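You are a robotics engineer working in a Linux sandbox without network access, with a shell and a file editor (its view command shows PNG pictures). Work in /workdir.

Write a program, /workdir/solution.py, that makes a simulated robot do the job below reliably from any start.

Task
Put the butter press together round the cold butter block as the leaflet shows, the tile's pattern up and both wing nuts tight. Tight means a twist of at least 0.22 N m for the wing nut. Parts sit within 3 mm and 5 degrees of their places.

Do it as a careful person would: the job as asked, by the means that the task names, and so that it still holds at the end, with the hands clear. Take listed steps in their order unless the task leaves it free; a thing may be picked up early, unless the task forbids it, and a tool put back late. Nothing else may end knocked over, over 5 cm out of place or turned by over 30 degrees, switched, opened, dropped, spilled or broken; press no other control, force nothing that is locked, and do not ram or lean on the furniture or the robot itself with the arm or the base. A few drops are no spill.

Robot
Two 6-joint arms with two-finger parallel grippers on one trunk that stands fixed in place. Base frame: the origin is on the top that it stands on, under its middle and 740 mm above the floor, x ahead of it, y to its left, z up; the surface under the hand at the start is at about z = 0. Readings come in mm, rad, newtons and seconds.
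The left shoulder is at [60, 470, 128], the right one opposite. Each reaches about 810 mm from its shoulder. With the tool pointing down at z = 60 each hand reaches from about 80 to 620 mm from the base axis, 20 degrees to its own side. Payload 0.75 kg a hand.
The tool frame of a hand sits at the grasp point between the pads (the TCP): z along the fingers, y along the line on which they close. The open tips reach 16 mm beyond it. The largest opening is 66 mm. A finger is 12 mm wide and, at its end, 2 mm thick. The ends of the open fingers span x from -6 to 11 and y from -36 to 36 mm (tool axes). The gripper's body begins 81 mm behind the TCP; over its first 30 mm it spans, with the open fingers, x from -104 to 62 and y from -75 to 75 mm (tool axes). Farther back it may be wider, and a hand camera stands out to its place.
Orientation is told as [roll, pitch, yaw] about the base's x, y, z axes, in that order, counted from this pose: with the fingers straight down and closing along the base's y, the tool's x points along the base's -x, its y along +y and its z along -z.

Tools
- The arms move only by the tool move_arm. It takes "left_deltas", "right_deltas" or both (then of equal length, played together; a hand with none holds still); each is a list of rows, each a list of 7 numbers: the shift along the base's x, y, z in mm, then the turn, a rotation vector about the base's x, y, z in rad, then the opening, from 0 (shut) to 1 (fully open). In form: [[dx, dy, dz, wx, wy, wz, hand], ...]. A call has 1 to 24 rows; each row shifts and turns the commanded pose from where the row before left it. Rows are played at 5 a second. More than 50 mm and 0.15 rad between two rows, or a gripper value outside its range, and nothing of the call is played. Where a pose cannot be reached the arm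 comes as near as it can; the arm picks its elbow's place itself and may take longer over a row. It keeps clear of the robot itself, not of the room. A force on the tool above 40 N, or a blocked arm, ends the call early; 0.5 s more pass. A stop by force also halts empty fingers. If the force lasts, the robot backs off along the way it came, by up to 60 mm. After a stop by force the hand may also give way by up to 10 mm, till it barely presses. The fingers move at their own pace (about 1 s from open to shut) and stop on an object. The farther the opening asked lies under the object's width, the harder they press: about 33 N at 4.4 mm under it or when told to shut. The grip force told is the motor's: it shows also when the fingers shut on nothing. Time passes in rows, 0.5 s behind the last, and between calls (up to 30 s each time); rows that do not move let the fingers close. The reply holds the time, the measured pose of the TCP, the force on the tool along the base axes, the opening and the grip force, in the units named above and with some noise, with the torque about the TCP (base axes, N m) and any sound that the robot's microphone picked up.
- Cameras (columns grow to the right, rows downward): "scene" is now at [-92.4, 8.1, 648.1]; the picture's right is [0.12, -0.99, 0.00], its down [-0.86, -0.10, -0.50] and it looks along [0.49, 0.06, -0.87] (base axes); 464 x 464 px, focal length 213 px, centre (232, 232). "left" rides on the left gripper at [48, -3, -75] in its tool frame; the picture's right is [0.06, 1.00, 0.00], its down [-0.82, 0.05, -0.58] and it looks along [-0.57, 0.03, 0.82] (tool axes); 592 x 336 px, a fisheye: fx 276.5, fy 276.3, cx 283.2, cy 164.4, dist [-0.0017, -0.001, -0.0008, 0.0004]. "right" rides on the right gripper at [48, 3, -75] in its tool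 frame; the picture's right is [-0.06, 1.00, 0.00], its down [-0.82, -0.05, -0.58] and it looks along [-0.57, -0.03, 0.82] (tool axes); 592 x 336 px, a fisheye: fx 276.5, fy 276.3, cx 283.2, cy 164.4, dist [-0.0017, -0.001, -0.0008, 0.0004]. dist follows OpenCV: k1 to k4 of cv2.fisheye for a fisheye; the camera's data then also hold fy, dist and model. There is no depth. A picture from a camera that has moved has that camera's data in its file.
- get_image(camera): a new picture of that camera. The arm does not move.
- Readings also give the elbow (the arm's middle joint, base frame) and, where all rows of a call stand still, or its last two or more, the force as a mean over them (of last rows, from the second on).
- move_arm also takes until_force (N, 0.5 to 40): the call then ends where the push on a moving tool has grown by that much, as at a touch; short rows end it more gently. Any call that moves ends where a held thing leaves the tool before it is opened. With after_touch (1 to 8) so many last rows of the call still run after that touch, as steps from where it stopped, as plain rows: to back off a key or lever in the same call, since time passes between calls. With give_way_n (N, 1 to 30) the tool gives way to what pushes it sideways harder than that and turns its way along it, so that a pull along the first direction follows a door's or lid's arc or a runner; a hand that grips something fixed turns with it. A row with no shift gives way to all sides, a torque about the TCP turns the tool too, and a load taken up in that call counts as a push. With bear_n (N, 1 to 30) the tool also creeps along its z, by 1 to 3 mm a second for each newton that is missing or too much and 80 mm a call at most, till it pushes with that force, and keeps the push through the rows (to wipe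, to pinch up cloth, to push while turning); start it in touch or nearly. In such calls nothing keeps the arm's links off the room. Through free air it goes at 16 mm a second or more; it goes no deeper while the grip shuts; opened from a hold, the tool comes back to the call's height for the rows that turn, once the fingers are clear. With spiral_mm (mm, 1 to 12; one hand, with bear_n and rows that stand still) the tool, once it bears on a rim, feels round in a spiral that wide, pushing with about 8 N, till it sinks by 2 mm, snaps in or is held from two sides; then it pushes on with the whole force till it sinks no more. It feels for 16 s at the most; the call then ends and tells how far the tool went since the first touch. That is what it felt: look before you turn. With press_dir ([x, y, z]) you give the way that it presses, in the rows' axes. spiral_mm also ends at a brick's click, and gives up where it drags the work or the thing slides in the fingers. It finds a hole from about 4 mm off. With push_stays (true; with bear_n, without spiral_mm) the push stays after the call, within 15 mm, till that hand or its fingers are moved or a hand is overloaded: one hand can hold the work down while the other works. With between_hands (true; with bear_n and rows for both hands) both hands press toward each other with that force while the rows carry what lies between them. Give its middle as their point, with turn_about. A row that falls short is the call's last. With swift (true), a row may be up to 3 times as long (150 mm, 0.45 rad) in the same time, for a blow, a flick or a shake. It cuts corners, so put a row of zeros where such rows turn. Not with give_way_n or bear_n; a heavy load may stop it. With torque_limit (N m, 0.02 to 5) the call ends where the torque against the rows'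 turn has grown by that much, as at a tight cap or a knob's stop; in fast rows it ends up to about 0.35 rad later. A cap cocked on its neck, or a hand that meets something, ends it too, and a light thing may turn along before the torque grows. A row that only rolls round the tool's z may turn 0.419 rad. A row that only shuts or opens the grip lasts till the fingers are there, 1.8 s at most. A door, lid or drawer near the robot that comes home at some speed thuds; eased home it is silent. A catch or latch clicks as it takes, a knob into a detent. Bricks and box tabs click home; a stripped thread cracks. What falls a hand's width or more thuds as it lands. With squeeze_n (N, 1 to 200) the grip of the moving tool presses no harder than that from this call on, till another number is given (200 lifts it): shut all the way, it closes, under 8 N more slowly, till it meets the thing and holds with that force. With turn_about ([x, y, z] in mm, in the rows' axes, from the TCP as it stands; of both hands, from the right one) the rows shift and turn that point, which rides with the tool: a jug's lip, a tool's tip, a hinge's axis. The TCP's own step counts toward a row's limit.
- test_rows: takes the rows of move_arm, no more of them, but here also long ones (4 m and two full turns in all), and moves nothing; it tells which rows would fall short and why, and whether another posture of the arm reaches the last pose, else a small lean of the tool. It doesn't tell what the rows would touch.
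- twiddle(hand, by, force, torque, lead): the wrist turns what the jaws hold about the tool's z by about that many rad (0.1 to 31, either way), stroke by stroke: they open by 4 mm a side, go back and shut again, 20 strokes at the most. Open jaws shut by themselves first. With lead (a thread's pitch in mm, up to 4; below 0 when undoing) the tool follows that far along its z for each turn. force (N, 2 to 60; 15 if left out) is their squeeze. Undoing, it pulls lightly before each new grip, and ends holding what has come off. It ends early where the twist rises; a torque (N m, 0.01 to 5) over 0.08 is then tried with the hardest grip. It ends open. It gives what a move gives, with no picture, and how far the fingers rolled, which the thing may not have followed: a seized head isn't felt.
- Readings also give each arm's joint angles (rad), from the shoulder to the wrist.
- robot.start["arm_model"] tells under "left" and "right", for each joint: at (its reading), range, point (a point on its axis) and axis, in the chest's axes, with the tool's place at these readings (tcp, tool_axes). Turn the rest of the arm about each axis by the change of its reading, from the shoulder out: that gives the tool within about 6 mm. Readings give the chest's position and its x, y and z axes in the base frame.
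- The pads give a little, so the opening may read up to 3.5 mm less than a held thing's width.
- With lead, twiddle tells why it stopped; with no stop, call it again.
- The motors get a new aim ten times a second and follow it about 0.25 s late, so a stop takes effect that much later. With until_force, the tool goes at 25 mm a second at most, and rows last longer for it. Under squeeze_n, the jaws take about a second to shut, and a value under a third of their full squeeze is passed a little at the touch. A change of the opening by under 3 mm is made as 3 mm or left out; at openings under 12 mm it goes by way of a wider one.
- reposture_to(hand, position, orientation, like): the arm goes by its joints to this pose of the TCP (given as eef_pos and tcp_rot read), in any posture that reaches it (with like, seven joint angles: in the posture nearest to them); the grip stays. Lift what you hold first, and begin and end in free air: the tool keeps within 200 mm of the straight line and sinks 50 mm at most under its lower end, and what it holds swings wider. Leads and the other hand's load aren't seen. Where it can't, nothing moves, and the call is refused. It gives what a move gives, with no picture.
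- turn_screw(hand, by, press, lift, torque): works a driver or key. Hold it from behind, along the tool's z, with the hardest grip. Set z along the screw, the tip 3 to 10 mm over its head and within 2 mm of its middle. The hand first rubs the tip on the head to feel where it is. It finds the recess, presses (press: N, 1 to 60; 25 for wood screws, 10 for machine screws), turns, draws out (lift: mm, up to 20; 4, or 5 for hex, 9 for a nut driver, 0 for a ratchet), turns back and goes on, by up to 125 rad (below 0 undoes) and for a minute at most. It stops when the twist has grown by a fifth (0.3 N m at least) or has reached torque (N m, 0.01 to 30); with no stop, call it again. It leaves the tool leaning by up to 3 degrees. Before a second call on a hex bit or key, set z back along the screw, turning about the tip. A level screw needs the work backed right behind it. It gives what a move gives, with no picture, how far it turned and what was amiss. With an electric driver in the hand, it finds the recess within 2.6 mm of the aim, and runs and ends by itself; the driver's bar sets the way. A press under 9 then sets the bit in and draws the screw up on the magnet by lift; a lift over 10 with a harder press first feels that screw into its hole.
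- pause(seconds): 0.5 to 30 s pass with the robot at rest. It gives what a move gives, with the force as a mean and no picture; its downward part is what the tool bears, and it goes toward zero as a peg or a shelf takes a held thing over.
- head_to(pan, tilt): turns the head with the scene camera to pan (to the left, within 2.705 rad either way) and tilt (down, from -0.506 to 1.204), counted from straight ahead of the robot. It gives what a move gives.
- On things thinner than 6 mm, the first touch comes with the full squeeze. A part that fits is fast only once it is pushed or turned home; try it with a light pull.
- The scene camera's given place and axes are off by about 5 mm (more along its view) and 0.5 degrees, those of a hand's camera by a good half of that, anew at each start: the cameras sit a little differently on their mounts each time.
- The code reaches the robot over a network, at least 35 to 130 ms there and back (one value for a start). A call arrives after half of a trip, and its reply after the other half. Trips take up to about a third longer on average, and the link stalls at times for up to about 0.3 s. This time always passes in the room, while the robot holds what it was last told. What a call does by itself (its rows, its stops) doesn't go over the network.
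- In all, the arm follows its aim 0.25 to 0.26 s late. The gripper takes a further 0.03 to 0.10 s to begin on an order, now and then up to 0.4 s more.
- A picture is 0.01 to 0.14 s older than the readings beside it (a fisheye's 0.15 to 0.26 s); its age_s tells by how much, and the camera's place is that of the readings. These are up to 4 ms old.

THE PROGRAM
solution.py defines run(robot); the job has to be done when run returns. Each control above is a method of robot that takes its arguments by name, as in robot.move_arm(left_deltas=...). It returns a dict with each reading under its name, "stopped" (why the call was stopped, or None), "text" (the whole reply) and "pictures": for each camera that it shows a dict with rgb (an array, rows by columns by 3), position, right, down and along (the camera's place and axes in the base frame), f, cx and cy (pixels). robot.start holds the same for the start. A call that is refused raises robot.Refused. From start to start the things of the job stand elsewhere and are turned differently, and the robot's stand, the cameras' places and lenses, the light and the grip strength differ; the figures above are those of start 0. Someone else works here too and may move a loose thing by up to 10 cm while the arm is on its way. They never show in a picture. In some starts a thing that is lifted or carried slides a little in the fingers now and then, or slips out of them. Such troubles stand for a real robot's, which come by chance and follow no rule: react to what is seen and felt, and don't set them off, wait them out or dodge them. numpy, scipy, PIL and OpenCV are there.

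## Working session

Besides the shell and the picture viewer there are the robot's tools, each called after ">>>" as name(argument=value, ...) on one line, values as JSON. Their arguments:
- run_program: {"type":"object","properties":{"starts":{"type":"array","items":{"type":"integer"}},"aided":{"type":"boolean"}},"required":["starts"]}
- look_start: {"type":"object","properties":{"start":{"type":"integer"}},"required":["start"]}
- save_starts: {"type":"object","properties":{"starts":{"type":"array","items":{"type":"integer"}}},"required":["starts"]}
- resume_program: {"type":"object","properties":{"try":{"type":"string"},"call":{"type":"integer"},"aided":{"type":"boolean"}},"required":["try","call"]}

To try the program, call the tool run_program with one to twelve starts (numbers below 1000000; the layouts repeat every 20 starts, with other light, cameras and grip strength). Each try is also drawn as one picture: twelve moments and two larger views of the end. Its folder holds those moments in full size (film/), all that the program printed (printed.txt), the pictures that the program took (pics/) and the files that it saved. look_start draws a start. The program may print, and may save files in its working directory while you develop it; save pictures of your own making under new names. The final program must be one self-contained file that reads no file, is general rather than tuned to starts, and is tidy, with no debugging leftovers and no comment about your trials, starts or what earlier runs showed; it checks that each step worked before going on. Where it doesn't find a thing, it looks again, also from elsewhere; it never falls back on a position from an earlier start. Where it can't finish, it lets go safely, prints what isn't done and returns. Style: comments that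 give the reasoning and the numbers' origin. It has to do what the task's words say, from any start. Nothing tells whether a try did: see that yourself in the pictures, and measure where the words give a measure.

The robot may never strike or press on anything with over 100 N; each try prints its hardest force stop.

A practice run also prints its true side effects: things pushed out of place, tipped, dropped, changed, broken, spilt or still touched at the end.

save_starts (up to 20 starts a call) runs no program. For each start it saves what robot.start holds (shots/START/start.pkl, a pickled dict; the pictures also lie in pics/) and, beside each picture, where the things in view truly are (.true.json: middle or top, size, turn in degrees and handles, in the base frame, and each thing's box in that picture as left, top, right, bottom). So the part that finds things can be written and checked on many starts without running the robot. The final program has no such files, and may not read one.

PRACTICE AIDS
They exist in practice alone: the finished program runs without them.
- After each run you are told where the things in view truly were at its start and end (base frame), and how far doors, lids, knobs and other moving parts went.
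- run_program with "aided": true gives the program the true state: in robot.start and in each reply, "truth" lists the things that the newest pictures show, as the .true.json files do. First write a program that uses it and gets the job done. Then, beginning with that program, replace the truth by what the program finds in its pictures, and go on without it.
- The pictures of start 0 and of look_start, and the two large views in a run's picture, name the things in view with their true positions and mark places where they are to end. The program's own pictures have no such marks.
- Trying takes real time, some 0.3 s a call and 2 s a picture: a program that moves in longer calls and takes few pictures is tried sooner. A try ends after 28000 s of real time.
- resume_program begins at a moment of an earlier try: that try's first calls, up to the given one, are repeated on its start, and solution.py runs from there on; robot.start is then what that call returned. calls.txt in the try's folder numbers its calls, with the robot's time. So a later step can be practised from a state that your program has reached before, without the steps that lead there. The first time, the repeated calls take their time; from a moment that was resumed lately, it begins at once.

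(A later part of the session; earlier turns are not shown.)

>>> run_program(starts=[200,201,202,203,204,205,206,207,208,209,210,211])

```text
start 200: the program ran to its end; ended at 2004 s after 1046 calls; force stops 0; side effects: none; picture: runs/046_start200/film.png
truly, at the start (base frame, mm): butter press base middle [355.0, 46.0, 68.0], turned -89.0 degrees; pattern tile middle [237.0, -375.0, 18.0], turned 179.0 degrees; cold butter block middle [215.0, -218.0, 23.0], turned 11.0 degrees; long side board middle [237.0, 412.0, 40.0], turned -105.0 degrees; short end board middle [365.0, 411.0, 36.0], turned -105.0 degrees; spacer collar middle [302.0, -174.0, 14.0], turned 2.0 degrees; long side board middle [293.0, 397.0, 40.0], turned -105.0 degrees; short end board middle [345.0, 286.0, 36.0], turned -105.0 degrees; spacer collar middle [481.0, -257.0, 14.0], turned -133.0 degrees; red peg middle [447.0, 423.0, 39.0], turned 75.0 degrees; red peg middle [437.0, 388.0, 39.0], turned 75.0 degrees; red peg middle [428.0, 353.0, 39.0], turned 75.0 degrees; red peg middle [419.0, 318.0, 39.0], turned 75.0 degrees; plunger bar middle [373.0, -289.0, 23.0], turned -89.0 degrees; wing nut middle [554.0, -335.0, 9.0], turned -126.0 degrees; green parts board middle [326.0, 357.0, 12.0], turned -105.0 degrees
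truly, at the end (base frame, mm): butter press base middle [223.0, 22.0, 68.0], turned -22.0 degrees; long side board middle [211.0, -10.0, 54.0], turned -22.0 degrees; short end board middle [172.0, 43.0, 58.0], turned 68.0 degrees; spacer collar middle [131.0, 59.0, 112.0], turned 2.0 degrees; long side board middle [236.0, 53.0, 54.0], turned -22.0 degrees; short end board middle [275.0, 1.0, 58.0], turned -112.0 degrees; spacer collar middle [315.0, -15.0, 111.0], turned -83.0 degrees; red peg middle [266.0, 56.0, 43.0], turned 146.0 degrees; red peg middle [179.0, -12.0, 43.0], turned -78.0 degrees; red peg middle [231.0, -33.0, 43.0], turned -68.0 degrees; red peg middle [215.0, 77.0, 43.0], turned 168.0 degrees; plunger bar middle [223.0, 21.0, 90.0], turned -22.0 degrees; wing nut middle [315.0, -16.0, 130.0], turned 157.0 degrees; wing nut middle [130.0, 59.0, 130.0], turned 10.0 degrees; green parts board middle [324.0, 358.0, 12.0], turned -104.0 degrees; green parts board middle [373.0, -289.0, 4.0], turned -89.0 degrees
The butter press is together, and both wing nuts are tight.

start 201: the program ran to its end; ended at 437 s after 213 calls; force stops 0; side effects: none; picture: runs/046_start201/film.png
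truly, at the start (base frame, mm): butter press base middle [344.0, 46.0, 68.0], turned -90.0 degrees; pattern tile middle [187.0, -327.0, 18.0], turned -122.0 degrees; cold butter block middle [167.0, -146.0, 23.0], turned 72.0 degrees; long side board middle [202.0, 387.0, 40.0], turned -96.0 degrees; short end board middle [329.0, 406.0, 36.0], turned -96.0 degrees; spacer collar middle [466.0, -355.0, 11.0], turned -94.0 degrees; long side board middle [260.0, 381.0, 40.0], turned -96.0 degrees; short end board middle [328.0, 280.0, 36.0], turned -96.0 degrees; spacer collar middle [424.0, -348.0, 14.0], turned -94.0 degrees; red peg middle [407.0, 431.0, 39.0], turned 84.0 degrees; red peg middle [404.0, 395.0, 39.0], turned 84.0 degrees; red peg middle [400.0, 359.0, 39.0], turned 84.0 degrees; red peg middle [397.0, 323.0, 39.0], turned 84.0 degrees; plunger bar middle [320.0, -272.0, 23.0], turned -90.0 degrees; wing nut middle [418.0, -109.0, 9.0], turned 47.0 degrees; wing nut middle [391.0, -399.0, 17.0], turned -141.0 degrees
truly, at the end (base frame, mm): butter press base middle [231.0, 28.0, 68.0], turned -46.0 degrees; pattern tile middle [231.0, 27.0, 32.0], turned -46.0 degrees; cold butter block middle [231.0, 28.0, 59.0], turned 135.0 degrees; long side board middle [202.0, 387.0, 40.0], turned -96.0 degrees; short end board middle [329.0, 406.0, 36.0], turned -96.0 degrees; spacer collar middle [466.0, -355.0, 11.0], turned -91.0 degrees; long side board middle [260.0, 381.0, 40.0], turned -96.0 degrees; short end board middle [328.0, 280.0, 36.0], turned -96.0 degrees; spacer collar middle [424.0, -348.0, 14.0], turned -94.0 degrees; red peg middle [407.0, 431.0, 39.0], turned 84.0 degrees; red peg middle [404.0, 395.0, 39.0], turned 84.0 degrees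; red peg middle [400.0, 359.0, 39.0], turned 84.0 degrees; red peg middle [397.0, 323.0, 39.0], turned 84.0 degrees; plunger bar middle [320.0, -272.0, 23.0], turned -90.0 degrees; wing nut middle [418.0, -109.0, 9.0], turned 47.0 degrees; wing nut middle [393.0, -397.0, 17.0], turned -142.0 degrees
Trouble: a place is out of reach.
Trouble: a place is out of reach.
Trouble: a place is out of reach.
Trouble: a place is out of reach.
Trouble: a place is out of reach.
Trouble: a place is out of reach.
Trouble: a place is out of reach.
Trouble: a place is out of reach.
Giving up: too many attempts have failed. Not done: putting in 2 x long board, putting in 2 x end board, putting in 4 x peg, putting in 1 x plunger bar, putting in 2 x collar, putting in 2 x wing nut, tightening the wing nuts.

start 202: the program ran to its end; ended at 2027 s after 1046 calls; force stops 0; side effects: none; picture: runs/046_start202/film.png
truly, at the start (base frame, mm): butter press base middle [322.0, 1.0, 68.0], turned -177.0 degrees; pattern tile middle [220.0, -345.0, 17.0], turned -117.0 degrees; cold butter block middle [253.0, -163.0, 25.0], turned 32.0 degrees; long side board middle [256.0, 409.0, 40.0], turned -96.0 degrees; short end board middle [382.0, 428.0, 36.0], turned -96.0 degrees; spacer collar middle [515.0, -233.0, 12.0], turned 176.0 degrees; long side board middle [313.0, 403.0, 40.0], turned -96.0 degrees; short end board middle [381.0, 301.0, 36.0], turned -96.0 degrees; spacer collar middle [312.0, -278.0, 14.0], turned -62.0 degrees; red peg middle [461.0, 451.0, 39.0], turned 84.0 degrees; red peg middle [458.0, 415.0, 39.0], turned 84.0 degrees; red peg middle [454.0, 379.0, 39.0], turned 84.0 degrees; red peg middle [450.0, 344.0, 39.0], turned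 84.0 degrees; plunger bar middle [370.0, -222.0, 23.0], turned -90.0 degrees; wing nut middle [445.0, -257.0, 17.0], turned -9.0 degrees; wing nut middle [445.0, -102.0, 17.0], turned -19.0 degrees
truly, at the end (base frame, mm): butter press base middle [219.0, 25.0, 68.0], turned 168.0 degrees; long side board middle [213.0, -8.0, 54.0], turned -12.0 degrees; short end board middle [165.0, 37.0, 58.0], turned 78.0 degrees; spacer collar middle [317.0, 5.0, 111.0], turned -141.0 degrees; long side board middle [227.0, 59.0, 54.0], turned -12.0 degrees; short end board middle [274.0, 14.0, 58.0], turned -102.0 degrees; red peg middle [237.0, -27.0, 43.0], turned -19.0 degrees; red peg middle [182.0, -16.0, 43.0], turned 44.0 degrees; red peg middle [201.0, 77.0, 43.0], turned 129.0 degrees; red peg middle [256.0, 66.0, 43.0], turned 179.0 degrees; plunger bar middle [219.0, 25.0, 90.0], turned 168.0 degrees; wing nut middle [121.0, 46.0, 130.0], turned 162.0 degrees; wing nut middle [317.0, 5.0, 130.0], turned -124.0 degrees; green parts board middle [348.0, 370.0, 12.0], turned -96.0 degrees; vinegar cruet middle [275.0, -690.0, 46.0], turned 90.0 degrees; salt shaker middle [195.0, -690.0, 31.0], turned 90.0 degrees
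Trouble: stopped in row 8 (right hand): the held thing left the tool; the commanded pose is now the measured one.
The butter press is together, and both wing nuts are tight.

start 203: the program ran to its end; ended at 2468 s after 1286 calls; force stops 0; side effects: none; picture: runs/046_start203/film.png
truly, at the start (base frame, mm): butter press base middle [319.0, 80.0, 68.0], turned 65.0 degrees; pattern tile middle [216.0, -287.0, 16.0], turned -123.0 degrees; cold butter block middle [102.0, -129.0, 17.0], turned -4.0 degrees; long side board middle [268.0, 455.0, 40.0], turned -97.0 degrees; short end board middle [395.0, 471.0, 36.0], turned -97.0 degrees; spacer collar middle [422.0, -275.0, 14.0], turned 1.0 degrees; long side board middle [325.0, 448.0, 40.0], turned -97.0 degrees; short end board middle [390.0, 344.0, 36.0], turned -97.0 degrees; spacer collar middle [425.0, -234.0, 14.0], turned 180.0 degrees; red peg middle [474.0, 493.0, 39.0], turned 83.0 degrees; red peg middle [470.0, 457.0, 39.0], turned 83.0 degrees; red peg middle [465.0, 421.0, 39.0], turned 83.0 degrees; red peg middle [460.0, 385.0, 39.0], turned 83.0 degrees; plunger bar middle [370.0, -222.0, 23.0], turned -90.0 degrees; wing nut middle [514.0, -278.0, 10.0], turned -76.0 degrees; wing nut middle [512.0, -187.0, 17.0], turned 116.0 degrees
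truly, at the end (base frame, mm): butter press base middle [217.0, 31.0, 68.0], turned -7.0 degrees; long side board middle [214.0, -3.0, 54.0], turned 173.0 degrees; short end board middle [162.0, 38.0, 58.0], turned -98.0 degrees; spacer collar middle [119.0, 43.0, 111.0], turned 39.0 degrees; long side board middle [222.0, 65.0, 54.0], turned 173.0 degrees; short end board middle [273.0, 24.0, 58.0], turned -98.0 degrees; spacer collar middle [317.0, 19.0, 111.0], turned -142.0 degrees; red peg middle [251.0, 75.0, 43.0], turned 161.0 degrees; red peg middle [239.0, -20.0, 43.0], turned 50.0 degrees; red peg middle [184.0, -13.0, 43.0], turned 49.0 degrees; red peg middle [196.0, 82.0, 43.0], turned -177.0 degrees; plunger bar middle [218.0, 30.0, 90.0], turned 173.0 degrees; wing nut middle [118.0, 43.0, 130.0], turned 91.0 degrees; wing nut middle [317.0, 19.0, 130.0], turned -68.0 degrees; green parts board middle [362.0, 413.0, 12.0], turned -97.0 degrees; vinegar cruet middle [275.0, -690.0, 46.0], turned 90.0 degrees
Trouble: the butter is not in its place.
Trouble: the butter is not in its place.
The butter press is together, and both wing nuts are tight.

start 204: the program ran to its end; ended at 1971 s after 1015 calls; force stops 0; side effects: none; picture: runs/046_start204/film.png
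truly, at the start (base frame, mm): butter press base middle [305.0, 109.0, 68.0], turned 167.0 degrees; pattern tile middle [182.0, -279.0, 14.0], turned -155.0 degrees; cold butter block middle [213.0, -187.0, 23.0], turned -171.0 degrees; long side board middle [247.0, 432.0, 40.0], turned -104.0 degrees; short end board middle [375.0, 433.0, 36.0], turned -104.0 degrees; spacer collar middle [455.0, -85.0, 11.0], turned -21.0 degrees; long side board middle [304.0, 418.0, 40.0], turned -104.0 degrees; short end board middle [356.0, 308.0, 36.0], turned -104.0 degrees; spacer collar middle [449.0, -359.0, 11.0], turned -93.0 degrees; red peg middle [457.0, 445.0, 39.0], turned 76.0 degrees; red peg middle [448.0, 410.0, 39.0], turned 76.0 degrees; red peg middle [439.0, 376.0, 39.0], turned 76.0 degrees; red peg middle [431.0, 341.0, 39.0], turned 76.0 degrees; plunger bar middle [370.0, -222.0, 23.0], turned -90.0 degrees; wing nut middle [523.0, -237.0, 9.0], turned 3.0 degrees; wing nut middle [474.0, -307.0, 17.0], turned 127.0 degrees
truly, at the end (base frame, mm): butter press base middle [208.0, 23.0, 68.0], turned 167.0 degrees; long side board middle [200.0, -10.0, 54.0], turned 167.0 degrees; short end board middle [153.0, 36.0, 58.0], turned -103.0 degrees; spacer collar middle [305.0, 2.0, 111.0], turned -2.0 degrees; long side board middle [216.0, 56.0, 54.0], turned 167.0 degrees; short end board middle [262.0, 10.0, 58.0], turned -103.0 degrees; spacer collar middle [111.0, 45.0, 112.0], turned 80.0 degrees; red peg middle [245.0, 64.0, 43.0], turned 155.0 degrees; red peg middle [224.0, -30.0, 43.0], turned 40.0 degrees; red peg middle [170.0, -17.0, 43.0], turned -69.0 degrees; red peg middle [191.0, 76.0, 43.0], turned 151.0 degrees; plunger bar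 middle [208.0, 22.0, 90.0], turned 167.0 degrees; wing nut middle [305.0, 1.0, 130.0], turned 17.0 degrees; wing nut middle [110.0, 45.0, 130.0], turned -159.0 degrees; green parts board middle [336.0, 379.0, 12.0], turned -104.0 degrees; vinegar cruet middle [275.0, -690.0, 46.0], turned 90.0 degrees
Trouble: the collar is not where it was.
The butter press is together, and both wing nuts are tight.

start 205: the program ran to its end; ended at 2202 s after 1158 calls; force stops 0; side effects: none; picture: runs/046_start205/film.png
truly, at the start (base frame, mm): butter press base middle [344.0, 126.0, 68.0], turned -176.0 degrees; pattern tile middle [215.0, -348.0, 16.0], turned 159.0 degrees; cold butter block middle [172.0, -161.0, 17.0], turned -103.0 degrees; long side board middle [260.0, 392.0, 40.0], turned -89.0 degrees; short end board middle [383.0, 427.0, 36.0], turned -89.0 degrees; spacer collar middle [474.0, -283.0, 14.0], turned 135.0 degrees; long side board middle [318.0, 393.0, 40.0], turned -89.0 degrees; short end board middle [398.0, 301.0, 36.0], turned -89.0 degrees; spacer collar middle [488.0, -86.0, 11.0], turned -111.0 degrees; red peg middle [459.0, 460.0, 39.0], turned 91.0 degrees; red peg middle [459.0, 424.0, 39.0], turned 91.0 degrees; red peg middle [460.0, 388.0, 39.0], turned 91.0 degrees; red peg middle [461.0, 352.0, 39.0], turned 91.0 degrees; plunger bar middle [345.0, -307.0, 23.0], turned -85.0 degrees; wing nut middle [290.0, -138.0, 17.0], turned 69.0 degrees; wing nut middle [504.0, -357.0, 9.0], turned 150.0 degrees
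truly, at the end (base frame, mm): butter press base middle [230.0, 24.0, 68.0], turned 167.0 degrees; long side board middle [222.0, -9.0, 54.0], turned -13.0 degrees; short end board middle [176.0, 36.0, 58.0], turned 76.0 degrees; long side board middle [238.0, 57.0, 54.0], turned -13.0 degrees; short end board middle [285.0, 11.0, 58.0], turned -104.0 degrees; spacer collar middle [327.0, 1.0, 111.0], turned -98.0 degrees; red peg middle [192.0, -16.0, 43.0], turned -49.0 degrees; red peg middle [246.0, -29.0, 43.0], turned -50.0 degrees; red peg middle [214.0, 76.0, 43.0], turned -151.0 degrees; red peg middle [268.0, 64.0, 43.0], turned 177.0 degrees; plunger bar middle [231.0, 22.0, 90.0], turned 167.0 degrees; wing nut middle [133.0, 47.0, 130.0], turned 63.0 degrees; wing nut middle [327.0, 1.0, 130.0], turned -93.0 degrees; green parts board middle [359.0, 365.0, 12.0], turned -88.0 degrees; vinegar cruet middle [275.0, -690.0, 46.0], turned 90.0 degrees; salt shaker middle [195.0, -690.0, 31.0], turned 90.0 degrees
The butter press is together, and both wing nuts are tight.

start 206: the program ran to its end; ended at 1982 s after 1032 calls; force stops 0; side effects: none; picture: runs/046_start206/film.png
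truly, at the start (base frame, mm): butter press base middle [321.0, -48.0, 68.0], turned 171.0 degrees; pattern tile middle [243.0, -345.0, 18.0], turned -26.0 degrees; cold butter block middle [259.0, -212.0, 25.0], turned 84.0 degrees; long side board middle [252.0, 317.0, 40.0], turned -97.0 degrees; short end board middle [379.0, 333.0, 36.0], turned -97.0 degrees; spacer collar middle [470.0, -188.0, 14.0], turned 10.0 degrees; long side board middle [310.0, 310.0, 40.0], turned -97.0 degrees; short end board middle [375.0, 207.0, 36.0], turned -97.0 degrees; red peg middle [458.0, 355.0, 39.0], turned 83.0 degrees; red peg middle [454.0, 320.0, 39.0], turned 83.0 degrees; red peg middle [449.0, 284.0, 39.0], turned 83.0 degrees; red peg middle [445.0, 248.0, 39.0], turned 83.0 degrees; plunger bar middle [347.0, -306.0, 23.0], turned -91.0 degrees; wing nut middle [395.0, -331.0, 17.0], turned 92.0 degrees; wing nut middle [408.0, -226.0, 17.0], turned -72.0 degrees; green parts board middle [347.0, 275.0, 12.0], turned -97.0 degrees
truly, at the end (base frame, mm): butter press base middle [227.0, 14.0, 68.0], turned 163.0 degrees; long side board middle [217.0, -18.0, 54.0], turned -18.0 degrees; short end board middle [174.0, 31.0, 58.0], turned 72.0 degrees; spacer collar middle [322.0, -16.0, 111.0], turned 71.0 degrees; long side board middle [238.0, 47.0, 54.0], turned -18.0 degrees; short end board middle [281.0, -3.0, 58.0], turned -109.0 degrees; red peg middle [186.0, -24.0, 43.0], turned 37.0 degrees; red peg middle [240.0, -40.0, 43.0], turned 39.0 degrees; red peg middle [215.0, 68.0, 43.0], turned -141.0 degrees; red peg middle [268.0, 51.0, 43.0], turned -163.0 degrees; plunger bar middle [228.0, 13.0, 90.0], turned 163.0 degrees; wing nut middle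 [132.0, 44.0, 130.0], turned -168.0 degrees; wing nut middle [323.0, -16.0, 130.0], turned -160.0 degrees; green parts board middle [347.0, -306.0, 4.0], turned -91.0 degrees; green parts board middle [346.0, 275.0, 12.0], turned -97.0 degrees; vinegar cruet middle [275.0, -790.0, 46.0], turned 90.0 degrees
The butter press is together, and both wing nuts are tight.

start 207: the program ran to its end; ended at 2023 s after 1028 calls; force stops 0; side effects: none; picture: runs/046_start207/film.png
truly, at the start (base frame, mm): butter press base middle [337.0, 67.0, 68.0], turned 4.0 degrees; pattern tile middle [243.0, -259.0, 18.0], turned 15.0 degrees; cold butter block middle [198.0, -152.0, 22.0], turned -180.0 degrees; long side board middle [237.0, 330.0, 40.0], turned -85.0 degrees; short end board middle [358.0, 373.0, 36.0], turned -85.0 degrees; spacer collar middle [391.0, -303.0, 14.0], turned 156.0 degrees; long side board middle [295.0, 335.0, 40.0], turned -85.0 degrees; short end board middle [380.0, 248.0, 36.0], turned -85.0 degrees; spacer collar middle [497.0, -209.0, 14.0], turned 2.0 degrees; red peg middle [431.0, 411.0, 39.0], turned 95.0 degrees; red peg middle [434.0, 375.0, 39.0], turned 95.0 degrees; red peg middle [437.0, 339.0, 39.0], turned 95.0 degrees; red peg middle [440.0, 303.0, 39.0], turned 95.0 degrees; plunger bar middle [348.0, -236.0, 23.0], turned -104.0 degrees; wing nut middle [460.0, -294.0, 17.0], turned 49.0 degrees; wing nut middle [406.0, -261.0, 17.0], turned -1.0 degrees
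truly, at the end (base frame, mm): butter press base middle [233.0, 5.0, 68.0], turned -16.0 degrees; long side board middle [224.0, -27.0, 54.0], turned -17.0 degrees; short end board middle [179.0, 21.0, 58.0], turned 73.0 degrees; spacer collar middle [138.0, 34.0, 111.0], turned 178.0 degrees; long side board middle [243.0, 38.0, 54.0], turned -17.0 degrees; short end board middle [287.0, -11.0, 58.0], turned -107.0 degrees; spacer collar middle [328.0, -23.0, 111.0], turned 31.0 degrees; red peg middle [193.0, -32.0, 43.0], turned -50.0 degrees; red peg middle [246.0, -48.0, 43.0], turned 41.0 degrees; red peg middle [219.0, 59.0, 43.0], turned -140.0 degrees; red peg middle [273.0, 43.0, 43.0], turned -163.0 degrees; plunger bar middle [232.0, 5.0, 90.0], turned 164.0 degrees; wing nut middle [329.0, -23.0, 130.0], turned 67.0 degrees; wing nut middle [137.0, 33.0, 130.0], turned 52.0 degrees; green parts board middle [337.0, 310.0, 12.0], turned -85.0 degrees; green parts board middle [347.0, -236.0, 4.0], turned -104.0 degrees
Trouble: stopped in row 6 (right hand): the held thing left the tool; the commanded pose is now the measured one.
The butter press is together, and both wing nuts are tight.

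start 208: the program ran to its end; ended at 1916 s after 977 calls; force stops 0; side effects: none; picture: runs/046_start208/film.png
truly, at the start (base frame, mm): butter press base middle [381.0, 30.0, 68.0], turned -7.0 degrees; pattern tile middle [191.0, -334.0, 16.0], turned -143.0 degrees; cold butter block middle [270.0, -151.0, 25.0], turned -92.0 degrees; long side board middle [233.0, 405.0, 40.0], turned -91.0 degrees; short end board middle [358.0, 434.0, 36.0], turned -91.0 degrees; long side board middle [291.0, 403.0, 40.0], turned -91.0 degrees; short end board middle [367.0, 307.0, 36.0], turned -91.0 degrees; spacer collar middle [340.0, -105.0, 14.0], turned -95.0 degrees; red peg middle [435.0, 464.0, 39.0], turned 89.0 degrees; red peg middle [434.0, 428.0, 39.0], turned 89.0 degrees; red peg middle [433.0, 392.0, 39.0], turned 89.0 degrees; red peg middle [432.0, 356.0, 39.0], turned 89.0 degrees; plunger bar middle [367.0, -294.0, 23.0], turned -99.0 degrees; wing nut middle [448.0, -166.0, 17.0], turned 44.0 degrees; wing nut middle [427.0, -351.0, 17.0], turned 81.0 degrees; green parts board middle [332.0, 372.0, 12.0], turned -91.0 degrees
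truly, at the end (base frame, mm): butter press base middle [230.0, 14.0, 68.0], turned -14.0 degrees; long side board middle [222.0, -18.0, 54.0], turned -14.0 degrees; short end board middle [176.0, 29.0, 58.0], turned -104.0 degrees; spacer collar middle [133.0, 39.0, 112.0], turned 63.0 degrees; long side board middle [238.0, 47.0, 54.0], turned -14.0 degrees; short end board middle [284.0, 1.0, 58.0], turned -105.0 degrees; spacer collar middle [327.0, -9.0, 111.0], turned -36.0 degrees; red peg middle [191.0, -25.0, 43.0], turned -53.0 degrees; red peg middle [245.0, -38.0, 43.0], turned -72.0 degrees; red peg middle [214.0, 67.0, 43.0], turned -138.0 degrees; red peg middle [268.0, 54.0, 43.0], turned 177.0 degrees; plunger bar middle [229.0, 14.0, 91.0], turned 166.0 degrees; wing nut middle [327.0, -10.0, 130.0], turned 52.0 degrees; wing nut middle [133.0, 39.0, 130.0], turned 10.0 degrees; green parts board middle [331.0, 373.0, 12.0], turned -91.0 degrees; vinegar cruet middle [275.0, -690.0, 46.0], turned 90.0 degrees
Trouble: stopped in row 24 (right hand): the held thing left the tool; the commanded pose is now the measured one.
The butter press is together, and both wing nuts are tight.

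start 209: the program ran to its end; ended at 2250 s after 1120 calls; force stops 0; side effects: none; picture: runs/046_start209/film.png
truly, at the start (base frame, mm): butter press base middle [328.0, -8.0, 68.0], turned -45.0 degrees; pattern tile middle [238.0, -441.0, 18.0], turned -69.0 degrees; cold butter block middle [207.0, -218.0, 22.0], turned 115.0 degrees; long side board middle [263.0, 351.0, 40.0], turned -92.0 degrees; short end board middle [388.0, 378.0, 36.0], turned -92.0 degrees; spacer collar middle [459.0, -205.0, 14.0], turned 126.0 degrees; long side board middle [321.0, 349.0, 40.0], turned -92.0 degrees; short end board middle [396.0, 252.0, 36.0], turned -92.0 degrees; red peg middle [465.0, 407.0, 39.0], turned 88.0 degrees; red peg middle [464.0, 371.0, 39.0], turned 88.0 degrees; red peg middle [463.0, 335.0, 39.0], turned 88.0 degrees; red peg middle [461.0, 299.0, 39.0], turned 88.0 degrees; plunger bar middle [365.0, -284.0, 23.0], turned -103.0 degrees; wing nut middle [445.0, -442.0, 17.0], turned -65.0 degrees; green parts board middle [362.0, 317.0, 12.0], turned -92.0 degrees; butter press leaflet middle [645.0, -45.0, 133.0], turned -89.0 degrees
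truly, at the end (base frame, mm): butter press base middle [227.0, 10.0, 68.0], turned -18.0 degrees; long side board middle [217.0, -22.0, 54.0], turned -18.0 degrees; short end board middle [174.0, 27.0, 58.0], turned 72.0 degrees; spacer collar middle [322.0, -20.0, 111.0], turned 178.0 degrees; long side board middle [238.0, 43.0, 54.0], turned -18.0 degrees; short end board middle [280.0, -7.0, 58.0], turned -108.0 degrees; red peg middle [186.0, -27.0, 43.0], turned 38.0 degrees; red peg middle [239.0, -44.0, 43.0], turned 39.0 degrees; red peg middle [215.0, 64.0, 43.0], turned -141.0 degrees; red peg middle [267.0, 47.0, 43.0], turned -163.0 degrees; plunger bar middle [226.0, 10.0, 90.0], turned -18.0 degrees; wing nut middle [131.0, 41.0, 130.0], turned 23.0 degrees; wing nut middle [322.0, -20.0, 130.0], turned -163.0 degrees; green parts board middle [361.0, 317.0, 12.0], turned -92.0 degrees; green parts board middle [369.0, -322.0, 4.0], turned -90.0 degrees; vinegar cruet middle [275.0, -790.0, 46.0], turned 90.0 degrees
Trouble: the collar is not where it was.
Trouble: stopped in row 4 (right hand): the held thing left the tool; the commanded pose is now the measured one.
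Trouble: the fingers did not close on the wing nut.
The butter press is together, and both wing nuts are tight.

start 210: the program ran to its end; ended at 1908 s after 978 calls; force stops 0; side effects: none; picture: runs/046_start210/film.png
truly, at the start (base frame, mm): butter press base middle [293.0, -37.0, 68.0], turned -156.0 degrees; pattern tile middle [258.0, -445.0, 18.0], turned 98.0 degrees; cold butter block middle [115.0, -253.0, 17.0], turned -96.0 degrees; long side board middle [241.0, 301.0, 40.0], turned -76.0 degrees; short end board middle [354.0, 361.0, 36.0], turned -76.0 degrees; long side board middle [297.0, 314.0, 40.0], turned -76.0 degrees; short end board middle [395.0, 242.0, 36.0], turned -76.0 degrees; spacer collar middle [407.0, -216.0, 14.0], turned -142.0 degrees; red peg middle [420.0, 411.0, 39.0], turned 104.0 degrees; red peg middle [428.0, 376.0, 39.0], turned 104.0 degrees; red peg middle [437.0, 341.0, 39.0], turned 104.0 degrees; red peg middle [446.0, 306.0, 39.0], turned 104.0 degrees; plunger bar middle [327.0, -324.0, 23.0], turned -79.0 degrees; wing nut middle [427.0, -341.0, 21.0], turned -169.0 degrees; wing nut middle [420.0, -432.0, 17.0], turned -159.0 degrees; green parts board middle [345.0, 295.0, 12.0], turned -76.0 degrees
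truly, at the end (base frame, mm): butter press base middle [227.0, 25.0, 68.0], turned 169.0 degrees; long side board middle [221.0, -8.0, 54.0], turned -12.0 degrees; short end board middle [173.0, 36.0, 58.0], turned 78.0 degrees; spacer collar middle [325.0, 5.0, 111.0], turned -120.0 degrees; long side board middle [234.0, 59.0, 54.0], turned -12.0 degrees; short end board middle [282.0, 14.0, 58.0], turned -102.0 degrees; red peg middle [191.0, -16.0, 43.0], turned 43.0 degrees; red peg middle [245.0, -28.0, 43.0], turned 45.0 degrees; red peg middle [209.0, 77.0, 43.0], turned -135.0 degrees; red peg middle [264.0, 66.0, 43.0], turned -145.0 degrees; plunger bar middle [227.0, 24.0, 90.0], turned 169.0 degrees; wing nut middle [325.0, 5.0, 130.0], turned 127.0 degrees; wing nut middle [129.0, 45.0, 130.0], turned 86.0 degrees; green parts board middle [327.0, -324.0, 4.0], turned -79.0 degrees; green parts board middle [344.0, 296.0, 12.0], turned -76.0 degrees; vinegar cruet middle [275.0, -790.0, 46.0], turned 90.0 degrees
The butter press is together, and both wing nuts are tight.

start 211: the program ran to its end; ended at 2222 s after 1101 calls; force stops 0; side effects: none; picture: runs/046_start211/film.png
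truly, at the start (base frame, mm): butter press base middle [311.0, -72.0, 68.0], turned 178.0 degrees; pattern tile middle [259.0, -422.0, 18.0], turned -101.0 degrees; cold butter block middle [228.0, -234.0, 25.0], turned 130.0 degrees; long side board middle [256.0, 346.0, 40.0], turned -97.0 degrees; short end board middle [383.0, 363.0, 36.0], turned -97.0 degrees; spacer collar middle [449.0, -220.0, 14.0], turned 94.0 degrees; long side board middle [314.0, 339.0, 40.0], turned -97.0 degrees; short end board middle [380.0, 236.0, 36.0], turned -97.0 degrees; spacer collar middle [462.0, -354.0, 14.0], turned 36.0 degrees; red peg middle [462.0, 385.0, 39.0], turned 83.0 degrees; red peg middle [458.0, 349.0, 39.0], turned 83.0 degrees; red peg middle [454.0, 313.0, 39.0], turned 83.0 degrees; red peg middle [449.0, 278.0, 39.0], turned 83.0 degrees; plunger bar middle [360.0, -316.0, 23.0], turned -86.0 degrees; wing nut middle [494.0, -433.0, 17.0], turned 29.0 degrees; wing nut middle [516.0, -262.0, 9.0], turned -96.0 degrees
truly, at the end (base frame, mm): butter press base middle [232.0, 15.0, 68.0], turned 164.0 degrees; long side board middle [223.0, -18.0, 54.0], turned -16.0 degrees; short end board middle [178.0, 31.0, 58.0], turned 74.0 degrees; spacer collar middle [328.0, -13.0, 111.0], turned 128.0 degrees; long side board middle [242.0, 47.0, 54.0], turned -16.0 degrees; short end board middle [286.0, -1.0, 58.0], turned -107.0 degrees; red peg middle [192.0, -24.0, 43.0], turned -52.0 degrees; red peg middle [246.0, -39.0, 43.0], turned 39.0 degrees; plunger bar middle [231.0, 14.0, 90.0], turned 164.0 degrees; wing nut middle [136.0, 42.0, 130.0], turned 74.0 degrees; wing nut middle [328.0, -13.0, 130.0], turned 23.0 degrees; green parts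 board middle [350.0, 304.0, 12.0], turned -97.0 degrees; green parts board middle [360.0, -316.0, 4.0], turned -86.0 degrees; vinegar cruet middle [275.0, -790.0, 46.0], turned 90.0 degrees; salt shaker middle [195.0, -790.0, 31.0], turned 90.0 degrees; oil cruet middle [115.0, -790.0, 46.0], turned 90.0 degrees
Trouble: the collar is not where it was.
Trouble: there is no grip on the collar.
Trouble: the fingers did not close on the collar.
Trouble: there is no grip on the collar.
Trouble: the collar is not where it was.
Trouble: the collar is not where it was.
The butter press is together, and both wing nuts are tight.
```

```bash
cd /workdir; cmp solution.py v/tidy_v1.py && echo same; ls runs/046_start201; sed -n 125,215p runs/046_start201/calls.txt | cut -c1-230
```

```text
same
calls.txt
film
film.png
pics
printed.txt
solution.py
125 259.4 s move_arm
126 259.5 s get_image
127 261.7 s move_arm
128 263.1 s move_arm
129 264.9 s move_arm
130 266.3 s move_arm
131 266.4 s get_image
132 268.1 s move_arm
133 270.1 s move_arm
134 271.5 s move_arm
135 274.0 s move_arm
136 274.0 s get_image
137 279.6 s move_arm
138 280.4 s move_arm
139 281.6 s move_arm
140 281.7 s get_image
141 285.7 s move_arm
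142 285.8 s get_image
143 290.7 s move_arm
144 290.8 s get_image
145 296.6 s move_arm
146 297.3 s move_arm
147 299.3 s move_arm
148 301.3 s move_arm
149 301.4 s get_image
150 303.3 s move_arm
151 306.7 s move_arm
152 308.9 s move_arm
153 313.1 s move_arm
154 315.1 s move_arm
155 317.0 s move_arm
156 317.1 s get_image
157 317.3 s get_image
158 319.5 s move_arm
159 321.5 s move_arm
160 323.5 s move_arm
161 325.5 s move_arm
162 327.0 s move_arm
163 328.0 s move_arm
164 328.1 s get_image
165 328.3 s get_image
166 330.3 s move_arm
167 332.3 s move_arm
168 333.1 s move_arm
169 334.5 s move_arm
170 338.4 s move_arm
171 338.4 s get_image
172 342.3 s move_arm
173 343.7 s move_arm
174 345.1 s move_arm
175 348.5 s move_arm
176 353.9 s move_arm
177 357.9 s move_arm
178 357.9 s get_image
179 361.8 s move_arm
180 363.2 s move_arm
181 364.6 s move_arm
182 368.6 s move_arm
183 368.7 s get_image
184 372.3 s move_arm
185 373.7 s move_arm
186 375.1 s move_arm
187 379.3 s move_arm
188 379.4 s get_image
189 383.4 s move_arm
190 384.8 s move_arm
191 386.2 s move_arm
192 390.2 s move_arm
193 390.3 s get_image
194 394.0 s move_arm
195 395.4 s move_arm
196 396.7 s move_arm
197 400.7 s move_arm
198 400.8 s get_image
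199 404.5 s move_arm
200 405.9 s move_arm
201 407.3 s move_arm
202 411.1 s move_arm
203 411.1 s get_image
204 414.8 s move_arm
205 416.2 s move_arm
206 417.6 s move_arm
207 421.9 s move_arm
208 422.1 s get_image
209 426.2 s move_arm
210 427.6 s move_arm
211 429.0 s move_arm
212 434.4 s move_arm
213 437.0 s move_arm
```

View /workdir/runs/046_start201/film.png

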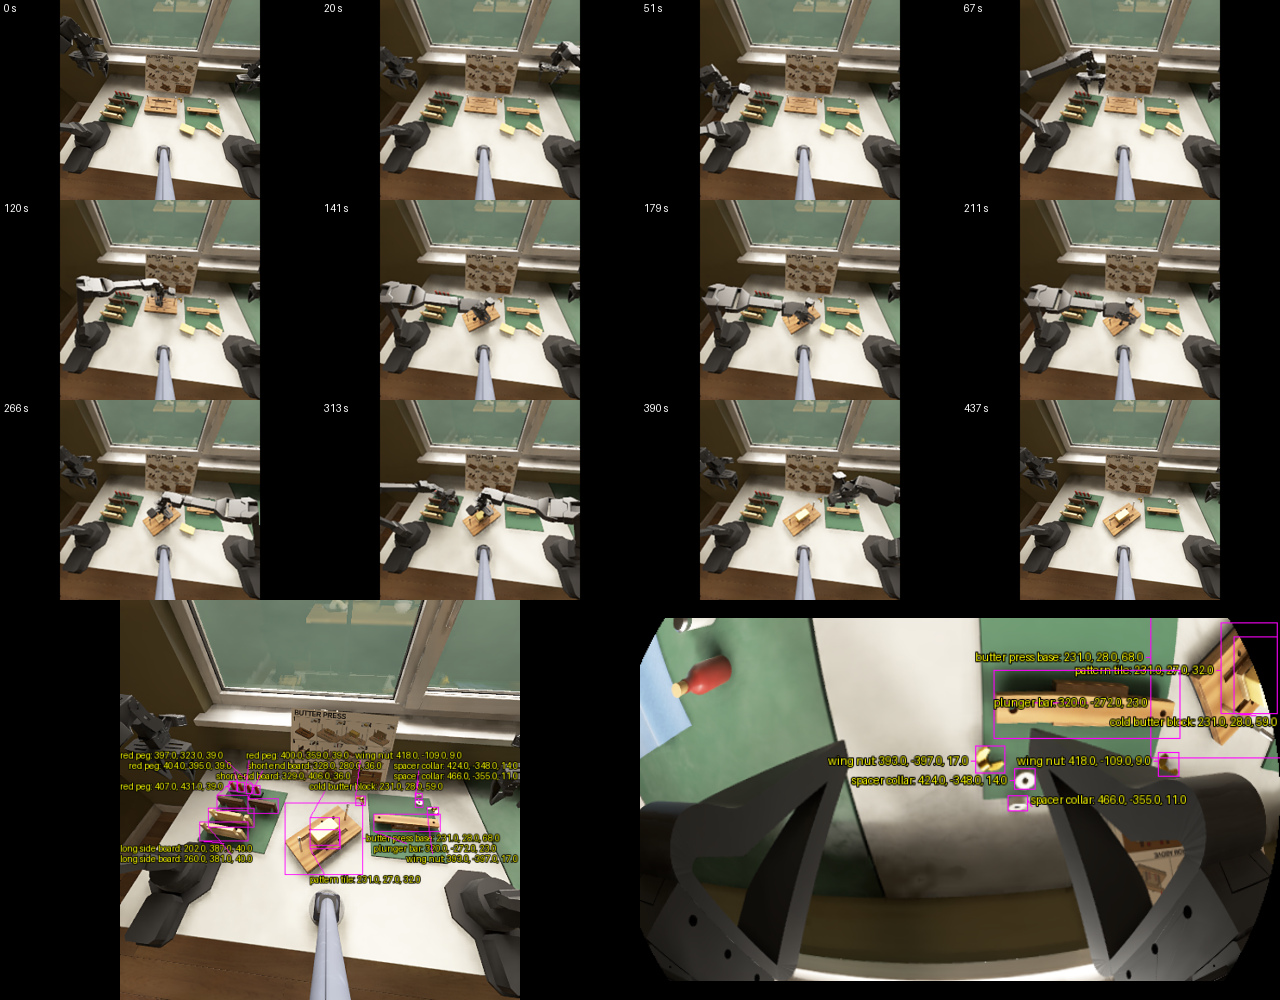

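```bash
cd /workdir; for r in runs/04[3-5]_start{101,141} runs/039_start61 runs/040_start81; do [ -f $r/out.txt ] && { echo "## $r"; grep -E "^slide|^ plan|^ dragged|^ base now|^ at grip" $r/out.txt | cut -c1-170; }; done; echo; grep -h "^ base now" runs/04[3-5]_*/out.txt | awk '{print}' | cut -c1-110 | head -70
```

```text
## runs/043_start101
slide 1279.05 -> 5.56 0.0 [   0.    0. -300.  220.   20.    0.]
 plan 6.25 17 left 0.39
 at grip [-0.1  1.5 -2.9 -0.4 -0.1 -1. ] [0.7 0.  7.5]
slide 147.65 -> 5.56 0.0 [   0.    0. -300.  220.   20.    0.]
 plan 2.33 7 left 0.39
 at grip [-4.   2.7 -1.6 -0.3  0.6 -0.5] [-1.  -0.5  5.8]
 dragged [-56.5   2.   14.7  -3.2  -2.3   3.9] [-26.15 -19.14  17.    -0.02] [ 6.3 10.2 -3.1] 62.2
 base now [  -1.9    2.3 2529.9  225.    18.9   -0.6] [([227.0, 22.0, 68.0], -35.0)]
slide 44.69 -> 5.56 0.0 [   0.    0. -300.  220.   20.    0.]
 plan 1.33 4 left 0.39
 at grip [ 0.4 -1.6 -3.6 -1.   0.1 -0.1] [-1.9 -1.6  7. ]
 dragged [-42.4  -9.   12.6   1.1  -2.7   0.7] [  0.11 -10.18  11.8    0.04] [-2.8 12.2 -1.2] 61.9
 base now [  -0.4   -0.4 2543.5  224.5   19.4   -0.5] [([227.0, 22.0, 68.0], -34.0)]
slide 42.54 -> 5.56 0.0 [   0.    0. -300.  220.   20.    0.]
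 plan 1.33 4 left 0.39
 at grip [ 3.4  6.7  5.1  0.8  0.1 -0.1] [-0.7 -1.   6.2]
 dragged [-40.7  -7.7  17.1   0.4  -2.7   1.1] [ -2.46 -10.65  11.72   0.02] [-2.1 11.3 -2.4] 61.3
 base now [   0.5    1.3 2563.3  223.6   19.1   -0.6] [([226.0, 22.0, 68.0], -33.0)]
## runs/045_start141
slide 1280.5 -> 5.63 0.0 [   0.    0. -300.  220.   20.    0.]
 plan 305.26 18 left 0.39
 at grip [ 3.2  3.6 -0.1  0.7 -0.1 -0.2] [-1.3 -0.7  7.3]
 dragged [-12.8  -6.8  27.6  11.9  10.1  13.9] [-6.54 -2.58 19.68  0.01] [ 1.5 -7.4 -0.8] 0.0
 base now [   2.5    3.4 2451.1  229.6   15.1   -0.8] [([233.0, 17.0, 68.0], -39.0)]
slide 60.83 -> 5.63 0.0 [   0.    0. -300.  220.   20.    0.]
 plan 1.67 5 left 0.39
 at grip [ 2.2  3.  -4.  -0.5  0.2 -0.2] [ 0.5 -0.3  2. ]
 dragged [-49.6 -16.9   5.5   3.1  -5.1   2. ] [  1.72 -13.92  13.52   0.01] [-5.  17.6 -1.4] 60.0
 base now [   0.9    0.6 2600.2  224.9   20.6   -0.6] [([228.0, 23.0, 68.0], -31.0)]
slide 32.16 -> 5.63 0.0 [   0.    0. -300.  220.   20.    0.]
 plan 1.33 4 left 0.39
 at grip [-4.   1.6  0.5 -0.3 -0.2 -0.1] [-0.5  0.4  6. ]
 dragged [-34.9  -9.3  20.5   1.3  -1.9   0.7] [ -1.69 -10.43  11.92   0.01] [-0.7 12.9 -3.6] 59.3
 base now [   0.6    1.3 2646.3  222.6   19.7   -0.6] [([226.0, 22.0, 68.0], -28.0)]
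## runs/039_start61
slide 1277.07 -> 5.64 0.0 [   0.    0. -300.  220.   20.    0.]
 plan 6.01 17 left 0.39
 at grip [ 3.3  1.1  1.2 -0.2 -0.   0.2] [-1.5  2.   7.8]
 dragged [ -4.2  -7.1 -65.2   1.1  17.   12.5] [-4.09 -8.82 17.84 -0.  ] [ 0.8 -2.3 -1. ] 0.0
 base now [   1.1   -0.2 2224.2  234.4   30.8   -1. ] [([237.0, 32.0, 68.0], -52.0)]
slide 205.71 -> 5.64 0.0 [   0.    0. -300.  220.   20.    0.]
 plan 2.67 8 left 0.39
 at grip [ 3.7  0.9 -3.6 -1.   0.2  0.5] [-0.3 -0.5  8.3]
 dragged [-57.2   8.4   4.3  -3.6  -1.1   4.8] [-29.26 -17.66  17.56  -0.02] [ 8.7  6.  -2.5] 65.4
 base now [   0.5   -0.  2432.8  221.    21.4   -0.9] [([224.0, 23.0, 68.0], -40.0)]
slide 74.05 -> 5.64 0.0 [   0.    0. -300.  220.   20.    0.]
 plan 2.0 6 left 0.39
 at grip [-3.3  5.4 -0.4 -0.9  0.8  0.2] [-1.7  0.9  7.6]
 dragged [-38.8  -9.2  10.5  -0.6  -1.7   1.9] [ -0.91 -10.    12.84   0.03] [-0.9  9.2 -4.2] 65.0
 base now [   2.7    1.2 2456.3  220.8   21.4   -1.1] [([224.0, 23.0, 68.0], -39.0)]
## runs/040_start81
slide 1286.21 -> 5.66 0.0 [   0.    0. -300.  220.   20.    0.]
 plan 5.77 17 left 0.39
 at grip [ 1.9  0.7 -2.3  0.3  0.4 -0.1] [-0.8  0.8  4.9]
 dragged [-15.2 -12.  -61.4   1.4  13.9  11.8] [ -4.23 -10.63  17.24  -0.  ] [-1.4  2.7 -1.3] 0.0
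 base now [  -2.7   -0.3 2256.9  236.8   30.2   -1.2] [([240.0, 32.0, 68.0], -50.0)]
slide 192.85 -> 5.66 0.0 [   0.    0. -300.  220.   20.    0.]
 plan 2.67 8 left 0.39
 at grip [ 0.1 -1.5 -5.9 -0.2 -0.3  0. ] [ 0.1 -1.1  7.7]
 dragged [-7.2 -7.5  2.  12.8 20.4 10.9] [-10.2   -9.84  14.68  -0.  ] [-0.7  3.3 -1.9] 0.0
 base now [  -0.6    1.8 2438.   224.6   21.7   -1.1] [([228.0, 24.0, 68.0], -40.0)]
slide 75.29 -> 5.66 0.0 [   0.    0. -300.  220.   20.    0.]
 plan 2.0 6 left 0.39
 at grip [-0.3 -2.5  0.3  0.8  0.4 -0.1] [0.7 0.3 2. ]
 dragged [-44.1  -1.1  16.7  -1.9  -2.1   1.7] [-10.29 -12.04  11.68   0.01] [ 1.3 11.  -1.4] 63.3
 base now [  -3.1   -1.3 2503.   222.7   19.8   -0.8] [([225.0, 22.0, 68.0], -36.0)]

 base now [  -1.9    2.3 2529.9  225.    18.9   -0.6] [([227.0, 22.0, 68.0], -35.0)]
 base now [  -0.4   -0.4 2543.5  224.5   19.4   -0.5] [([227.0, 22.0, 68.0], -34.0)]
 base now [   0.5    1.3 2563.3  223.6   19.1   -0.6] [([226.0, 22.0, 68.0], -33.0)]
 base now [ 10.5  -1.3   3.2 228.6  31.   -1.1] [([221.0, 31.0, 68.0], -1.0)]
 base now [   5.7   -1.5 -113.   220.3   36.1   -0.6] [([213.0, 36.0, 68.0], -8.0)]
 base now [   6.5   -1.  -128.3  219.5   36.8   -0.7] [([212.0, 37.0, 68.0], -8.0)]
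 base now [  7.8  -5.9 -42.9 288.9  59.2  -1.8] [([285.0, 62.0, 68.0], 178.0)]
 base now [   2.    -3.1 -169.2  235.7   13.4   -1.7] [([232.0, 16.0, 68.0], 171.0)]
 base now [   1.8   -3.1 -224.6  231.1   22.1   -1.6] [([227.0, 25.0, 68.0], 167.0)]
 base now [   4.8   -3.6 -194.7  233.3   18.    -0.5] [([231.0, 18.0, 68.0], -11.0)]
 base now [   1.8   -3.8 -223.1  231.5   21.5   -0.2] [([229.0, 22.0, 68.0], -13.0)]
 base now [   2.9   -3.4 -222.1  231.5   21.6   -0.2] [([229.0, 22.0, 68.0], -13.0)]
 base now [  -5.1   -5.8 2910.5  227.    24.4   -1. ] [([229.0, 24.0, 68.0], -14.0)]
 base now [   0.1   -5.  2728.6  244.2    5.3   -0.9] [([243.0, 5.0, 68.0], -24.0)]
 base now [   3.6    1.  2787.5  234.3   21.2   -0.2] [([234.0, 21.0, 68.0], -21.0)]
 base now [   1.5    7.  -201.7  232.9   19.9    0.4] [([232.0, 18.0, 68.0], 168.0)]
 base now [  -1.5   -0.6 -243.1  229.4   23.4   -0.5] [([228.0, 24.0, 68.0], 166.0)]
 base now [  -0.2   -0.9 -245.4  228.8   23.8   -0.5] [([227.0, 25.0, 68.0], 165.0)]
 base now [   1.5    2.5 -251.2  234.8    9.1   -3.4] [([239.0, 8.0, 68.0], 166.0)]
 base now [  -2.2   -0.2 -281.7  227.6   23.7   -1.7] [([231.0, 24.0, 68.0], 164.0)]
 base now [ -9.2  -5.2 -52.8 240.   18.9  -2.1] [([238.0, 22.0, 68.0], 178.0)]
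 base now [   4.2   -1.5 -133.7  231.3   25.5   -0.8] [([230.0, 30.0, 68.0], 172.0)]
 base now [   3.2   -2.7 -159.1  228.6   25.9   -0.8] [([227.0, 30.0, 68.0], 171.0)]
 base now [   5.4    7.5 2867.5  236.5   14.3    0.7] [([235.0, 12.0, 68.0], 164.0)]
 base now [  -6.    -5.2 3008.8  224.2   26.3   -1.3] [([223.0, 27.0, 68.0], 172.0)]
 base now [  -7.6   -3.9 2992.6  219.    36.8   -1.5] [([217.0, 38.0, 68.0], 171.0)]
 base now [  -4.9   -5.3 2991.9  218.8   37.    -1.3] [([217.0, 38.0, 68.0], 171.0)]
 base now [ -1.5   1.1   7.2 235.8  17.7  -0.3] [([238.0, 16.0, 68.0], 0.0)]
 base now [  -2.9    1.1 -116.6  224.3   25.4   -0.1] [([226.0, 25.0, 68.0], -7.0)]
 base now [  -1.     0.1 -135.3  222.    26.2    0.1] [([224.0, 25.0, 68.0], -8.0)]
 base now [ 10.1  -1.1 138.5 242.1  41.6  -0.7] [([235.0, 41.0, 68.0], 7.0)]
 base now [   7.1   -1.5 -144.8  217.1   28.7   -0.3] [([210.0, 29.0, 68.0], -9.0)]
 base now [   7.8   -1.1 -192.7  215.4   33.1   -0.8] [([208.0, 33.0, 68.0], -12.0)]
 base now [   2.3    7.6 -198.   233.4   19.4    0.5] [([232.0, 18.0, 68.0], 169.0)]
 base now [  -0.9   -0.5 -241.7  230.6   23.4   -0.7] [([229.0, 24.0, 68.0], 166.0)]
 base now [   0.     0.6 -249.6  229.3   23.9   -0.7] [([228.0, 25.0, 68.0], 165.0)]
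 base now [   5.6    6.2 2865.8  232.6   13.6    0.8] [([231.0, 12.0, 68.0], 164.0)]
 base now [   4.     1.6 2554.6  233.3   18.3   -0.2] [([233.0, 21.0, 68.0], -33.0)]
 base now [   2.5    3.8 2665.4  227.3   19.1    0.4] [([226.0, 22.0, 68.0], -27.0)]
 base now [   4.     2.1 2698.7  225.6   20.6    0.2] [([225.0, 23.0, 68.0], -25.0)]
 base now [   1.4   -6.8 -218.   219.3   23.8   -1.7] [([220.0, 24.0, 68.0], 167.0)]
 base now [  7.8  -2.2 301.7 241.4  56.6  -0.9] [([235.0, 56.0, 68.0], 16.0)]
 base now [  2.3  -0.2 -92.5 214.2  25.5  -0.6] [([207.0, 26.0, 68.0], -6.0)]
 base now [   3.2    0.2 -157.8  211.7   32.1   -0.6] [([205.0, 33.0, 68.0], -10.0)]
 base now [  -1.1  -13.4 2971.1  244.6   37.    -0.3] [([237.0, 36.0, 68.0], 169.0)]
 base now [   1.7    3.  2930.5  221.7   26.4    0.4] [([214.0, 26.0, 68.0], 167.0)]
 base now [   6.1    5.4 2846.2  234.7   18.9   -0.3] [([228.0, 17.0, 68.0], 163.0)]
 base now [   7.3    4.7 2912.8  236.9   14.9   -0.3] [([234.0, 13.0, 68.0], 167.0)]
 base now [  -2.8   -0.3 2860.7  229.5   23.7   -0.7] [([228.0, 25.0, 68.0], 163.0)]
 base now [  -3.6   -0.9 2860.8  228.6   24.7   -0.7] [([227.0, 26.0, 68.0], 163.0)]
 base now [  -3.1    3.8 -137.1  230.2   15.6   -0. ] [([239.0, 14.0, 68.0], 172.0)]
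 base now [  -4.7    3.3 -202.1  227.1   23.     0.3] [([236.0, 21.0, 68.0], 168.0)]
 base now [  -3.2    2.6 -207.   227.2   23.4    0.4] [([236.0, 22.0, 68.0], 168.0)]
 base now [  -3.    -0.2 -216.3  235.5   19.1   -0.5] [([243.0, 18.0, 68.0], 167.0)]
 base now [ -11.9    7.8 -266.   231.2   25.7    1.6] [([237.0, 23.0, 68.0], 165.0)]
 base now [   2.6    0.6 2609.6  239.2    1.7    0.3] [([235.0, 6.0, 68.0], -29.0)]
 base now [   2.2    4.  2719.2  229.5   20.4    0.7] [([225.0, 25.0, 68.0], -23.0)]
 base now [   0.6   10.3 2093.5  255.5   15.9    0.6] [([255.0, 19.0, 68.0], -59.0)]
 base now [   0.2    7.9 2446.4  228.3   12.     0.8] [([228.0, 14.0, 68.0], -39.0)]
 base now [   4.1    9.5 2696.9  215.5   13.     0.9] [([215.0, 16.0, 68.0], -25.0)]
 base now [   2.5    3.4 2451.1  229.6   15.1   -0.8] [([233.0, 17.0, 68.0], -39.0)]
 base now [   0.9    0.6 2600.2  224.9   20.6   -0.6] [([228.0, 23.0, 68.0], -31.0)]
 base now [   0.6    1.3 2646.3  222.6   19.7   -0.6] [([226.0, 22.0, 68.0], -28.0)]
 base now [   3.2   -4.9 -253.1  219.5   22.7   -1.6] [([220.0, 24.0, 68.0], 165.0)]
 base now [  1.4  -2.1 -62.1 234.4  25.7  -0.3] [([228.0, 26.0, 68.0], -4.0)]
 base now [   4.2   -2.  -204.7  219.1   36.5   -0.4] [([213.0, 36.0, 68.0], -13.0)]
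 base now [   4.5   -2.5 -215.9  218.4   35.6   -0.5] [([212.0, 36.0, 68.0], -13.0)]
 base now [   2.6   -3.8 3059.9  258.7   52.4   -0.1] [([251.0, 52.0, 68.0], 175.0)]
 base now [   2.3    4.8 3021.4  227.8   25.8    0.1] [([220.0, 26.0, 68.0], 173.0)]
 base now [   2.4    1.3 2956.9  221.6   33.6    0.2] [([213.0, 34.0, 68.0], 169.0)]
```

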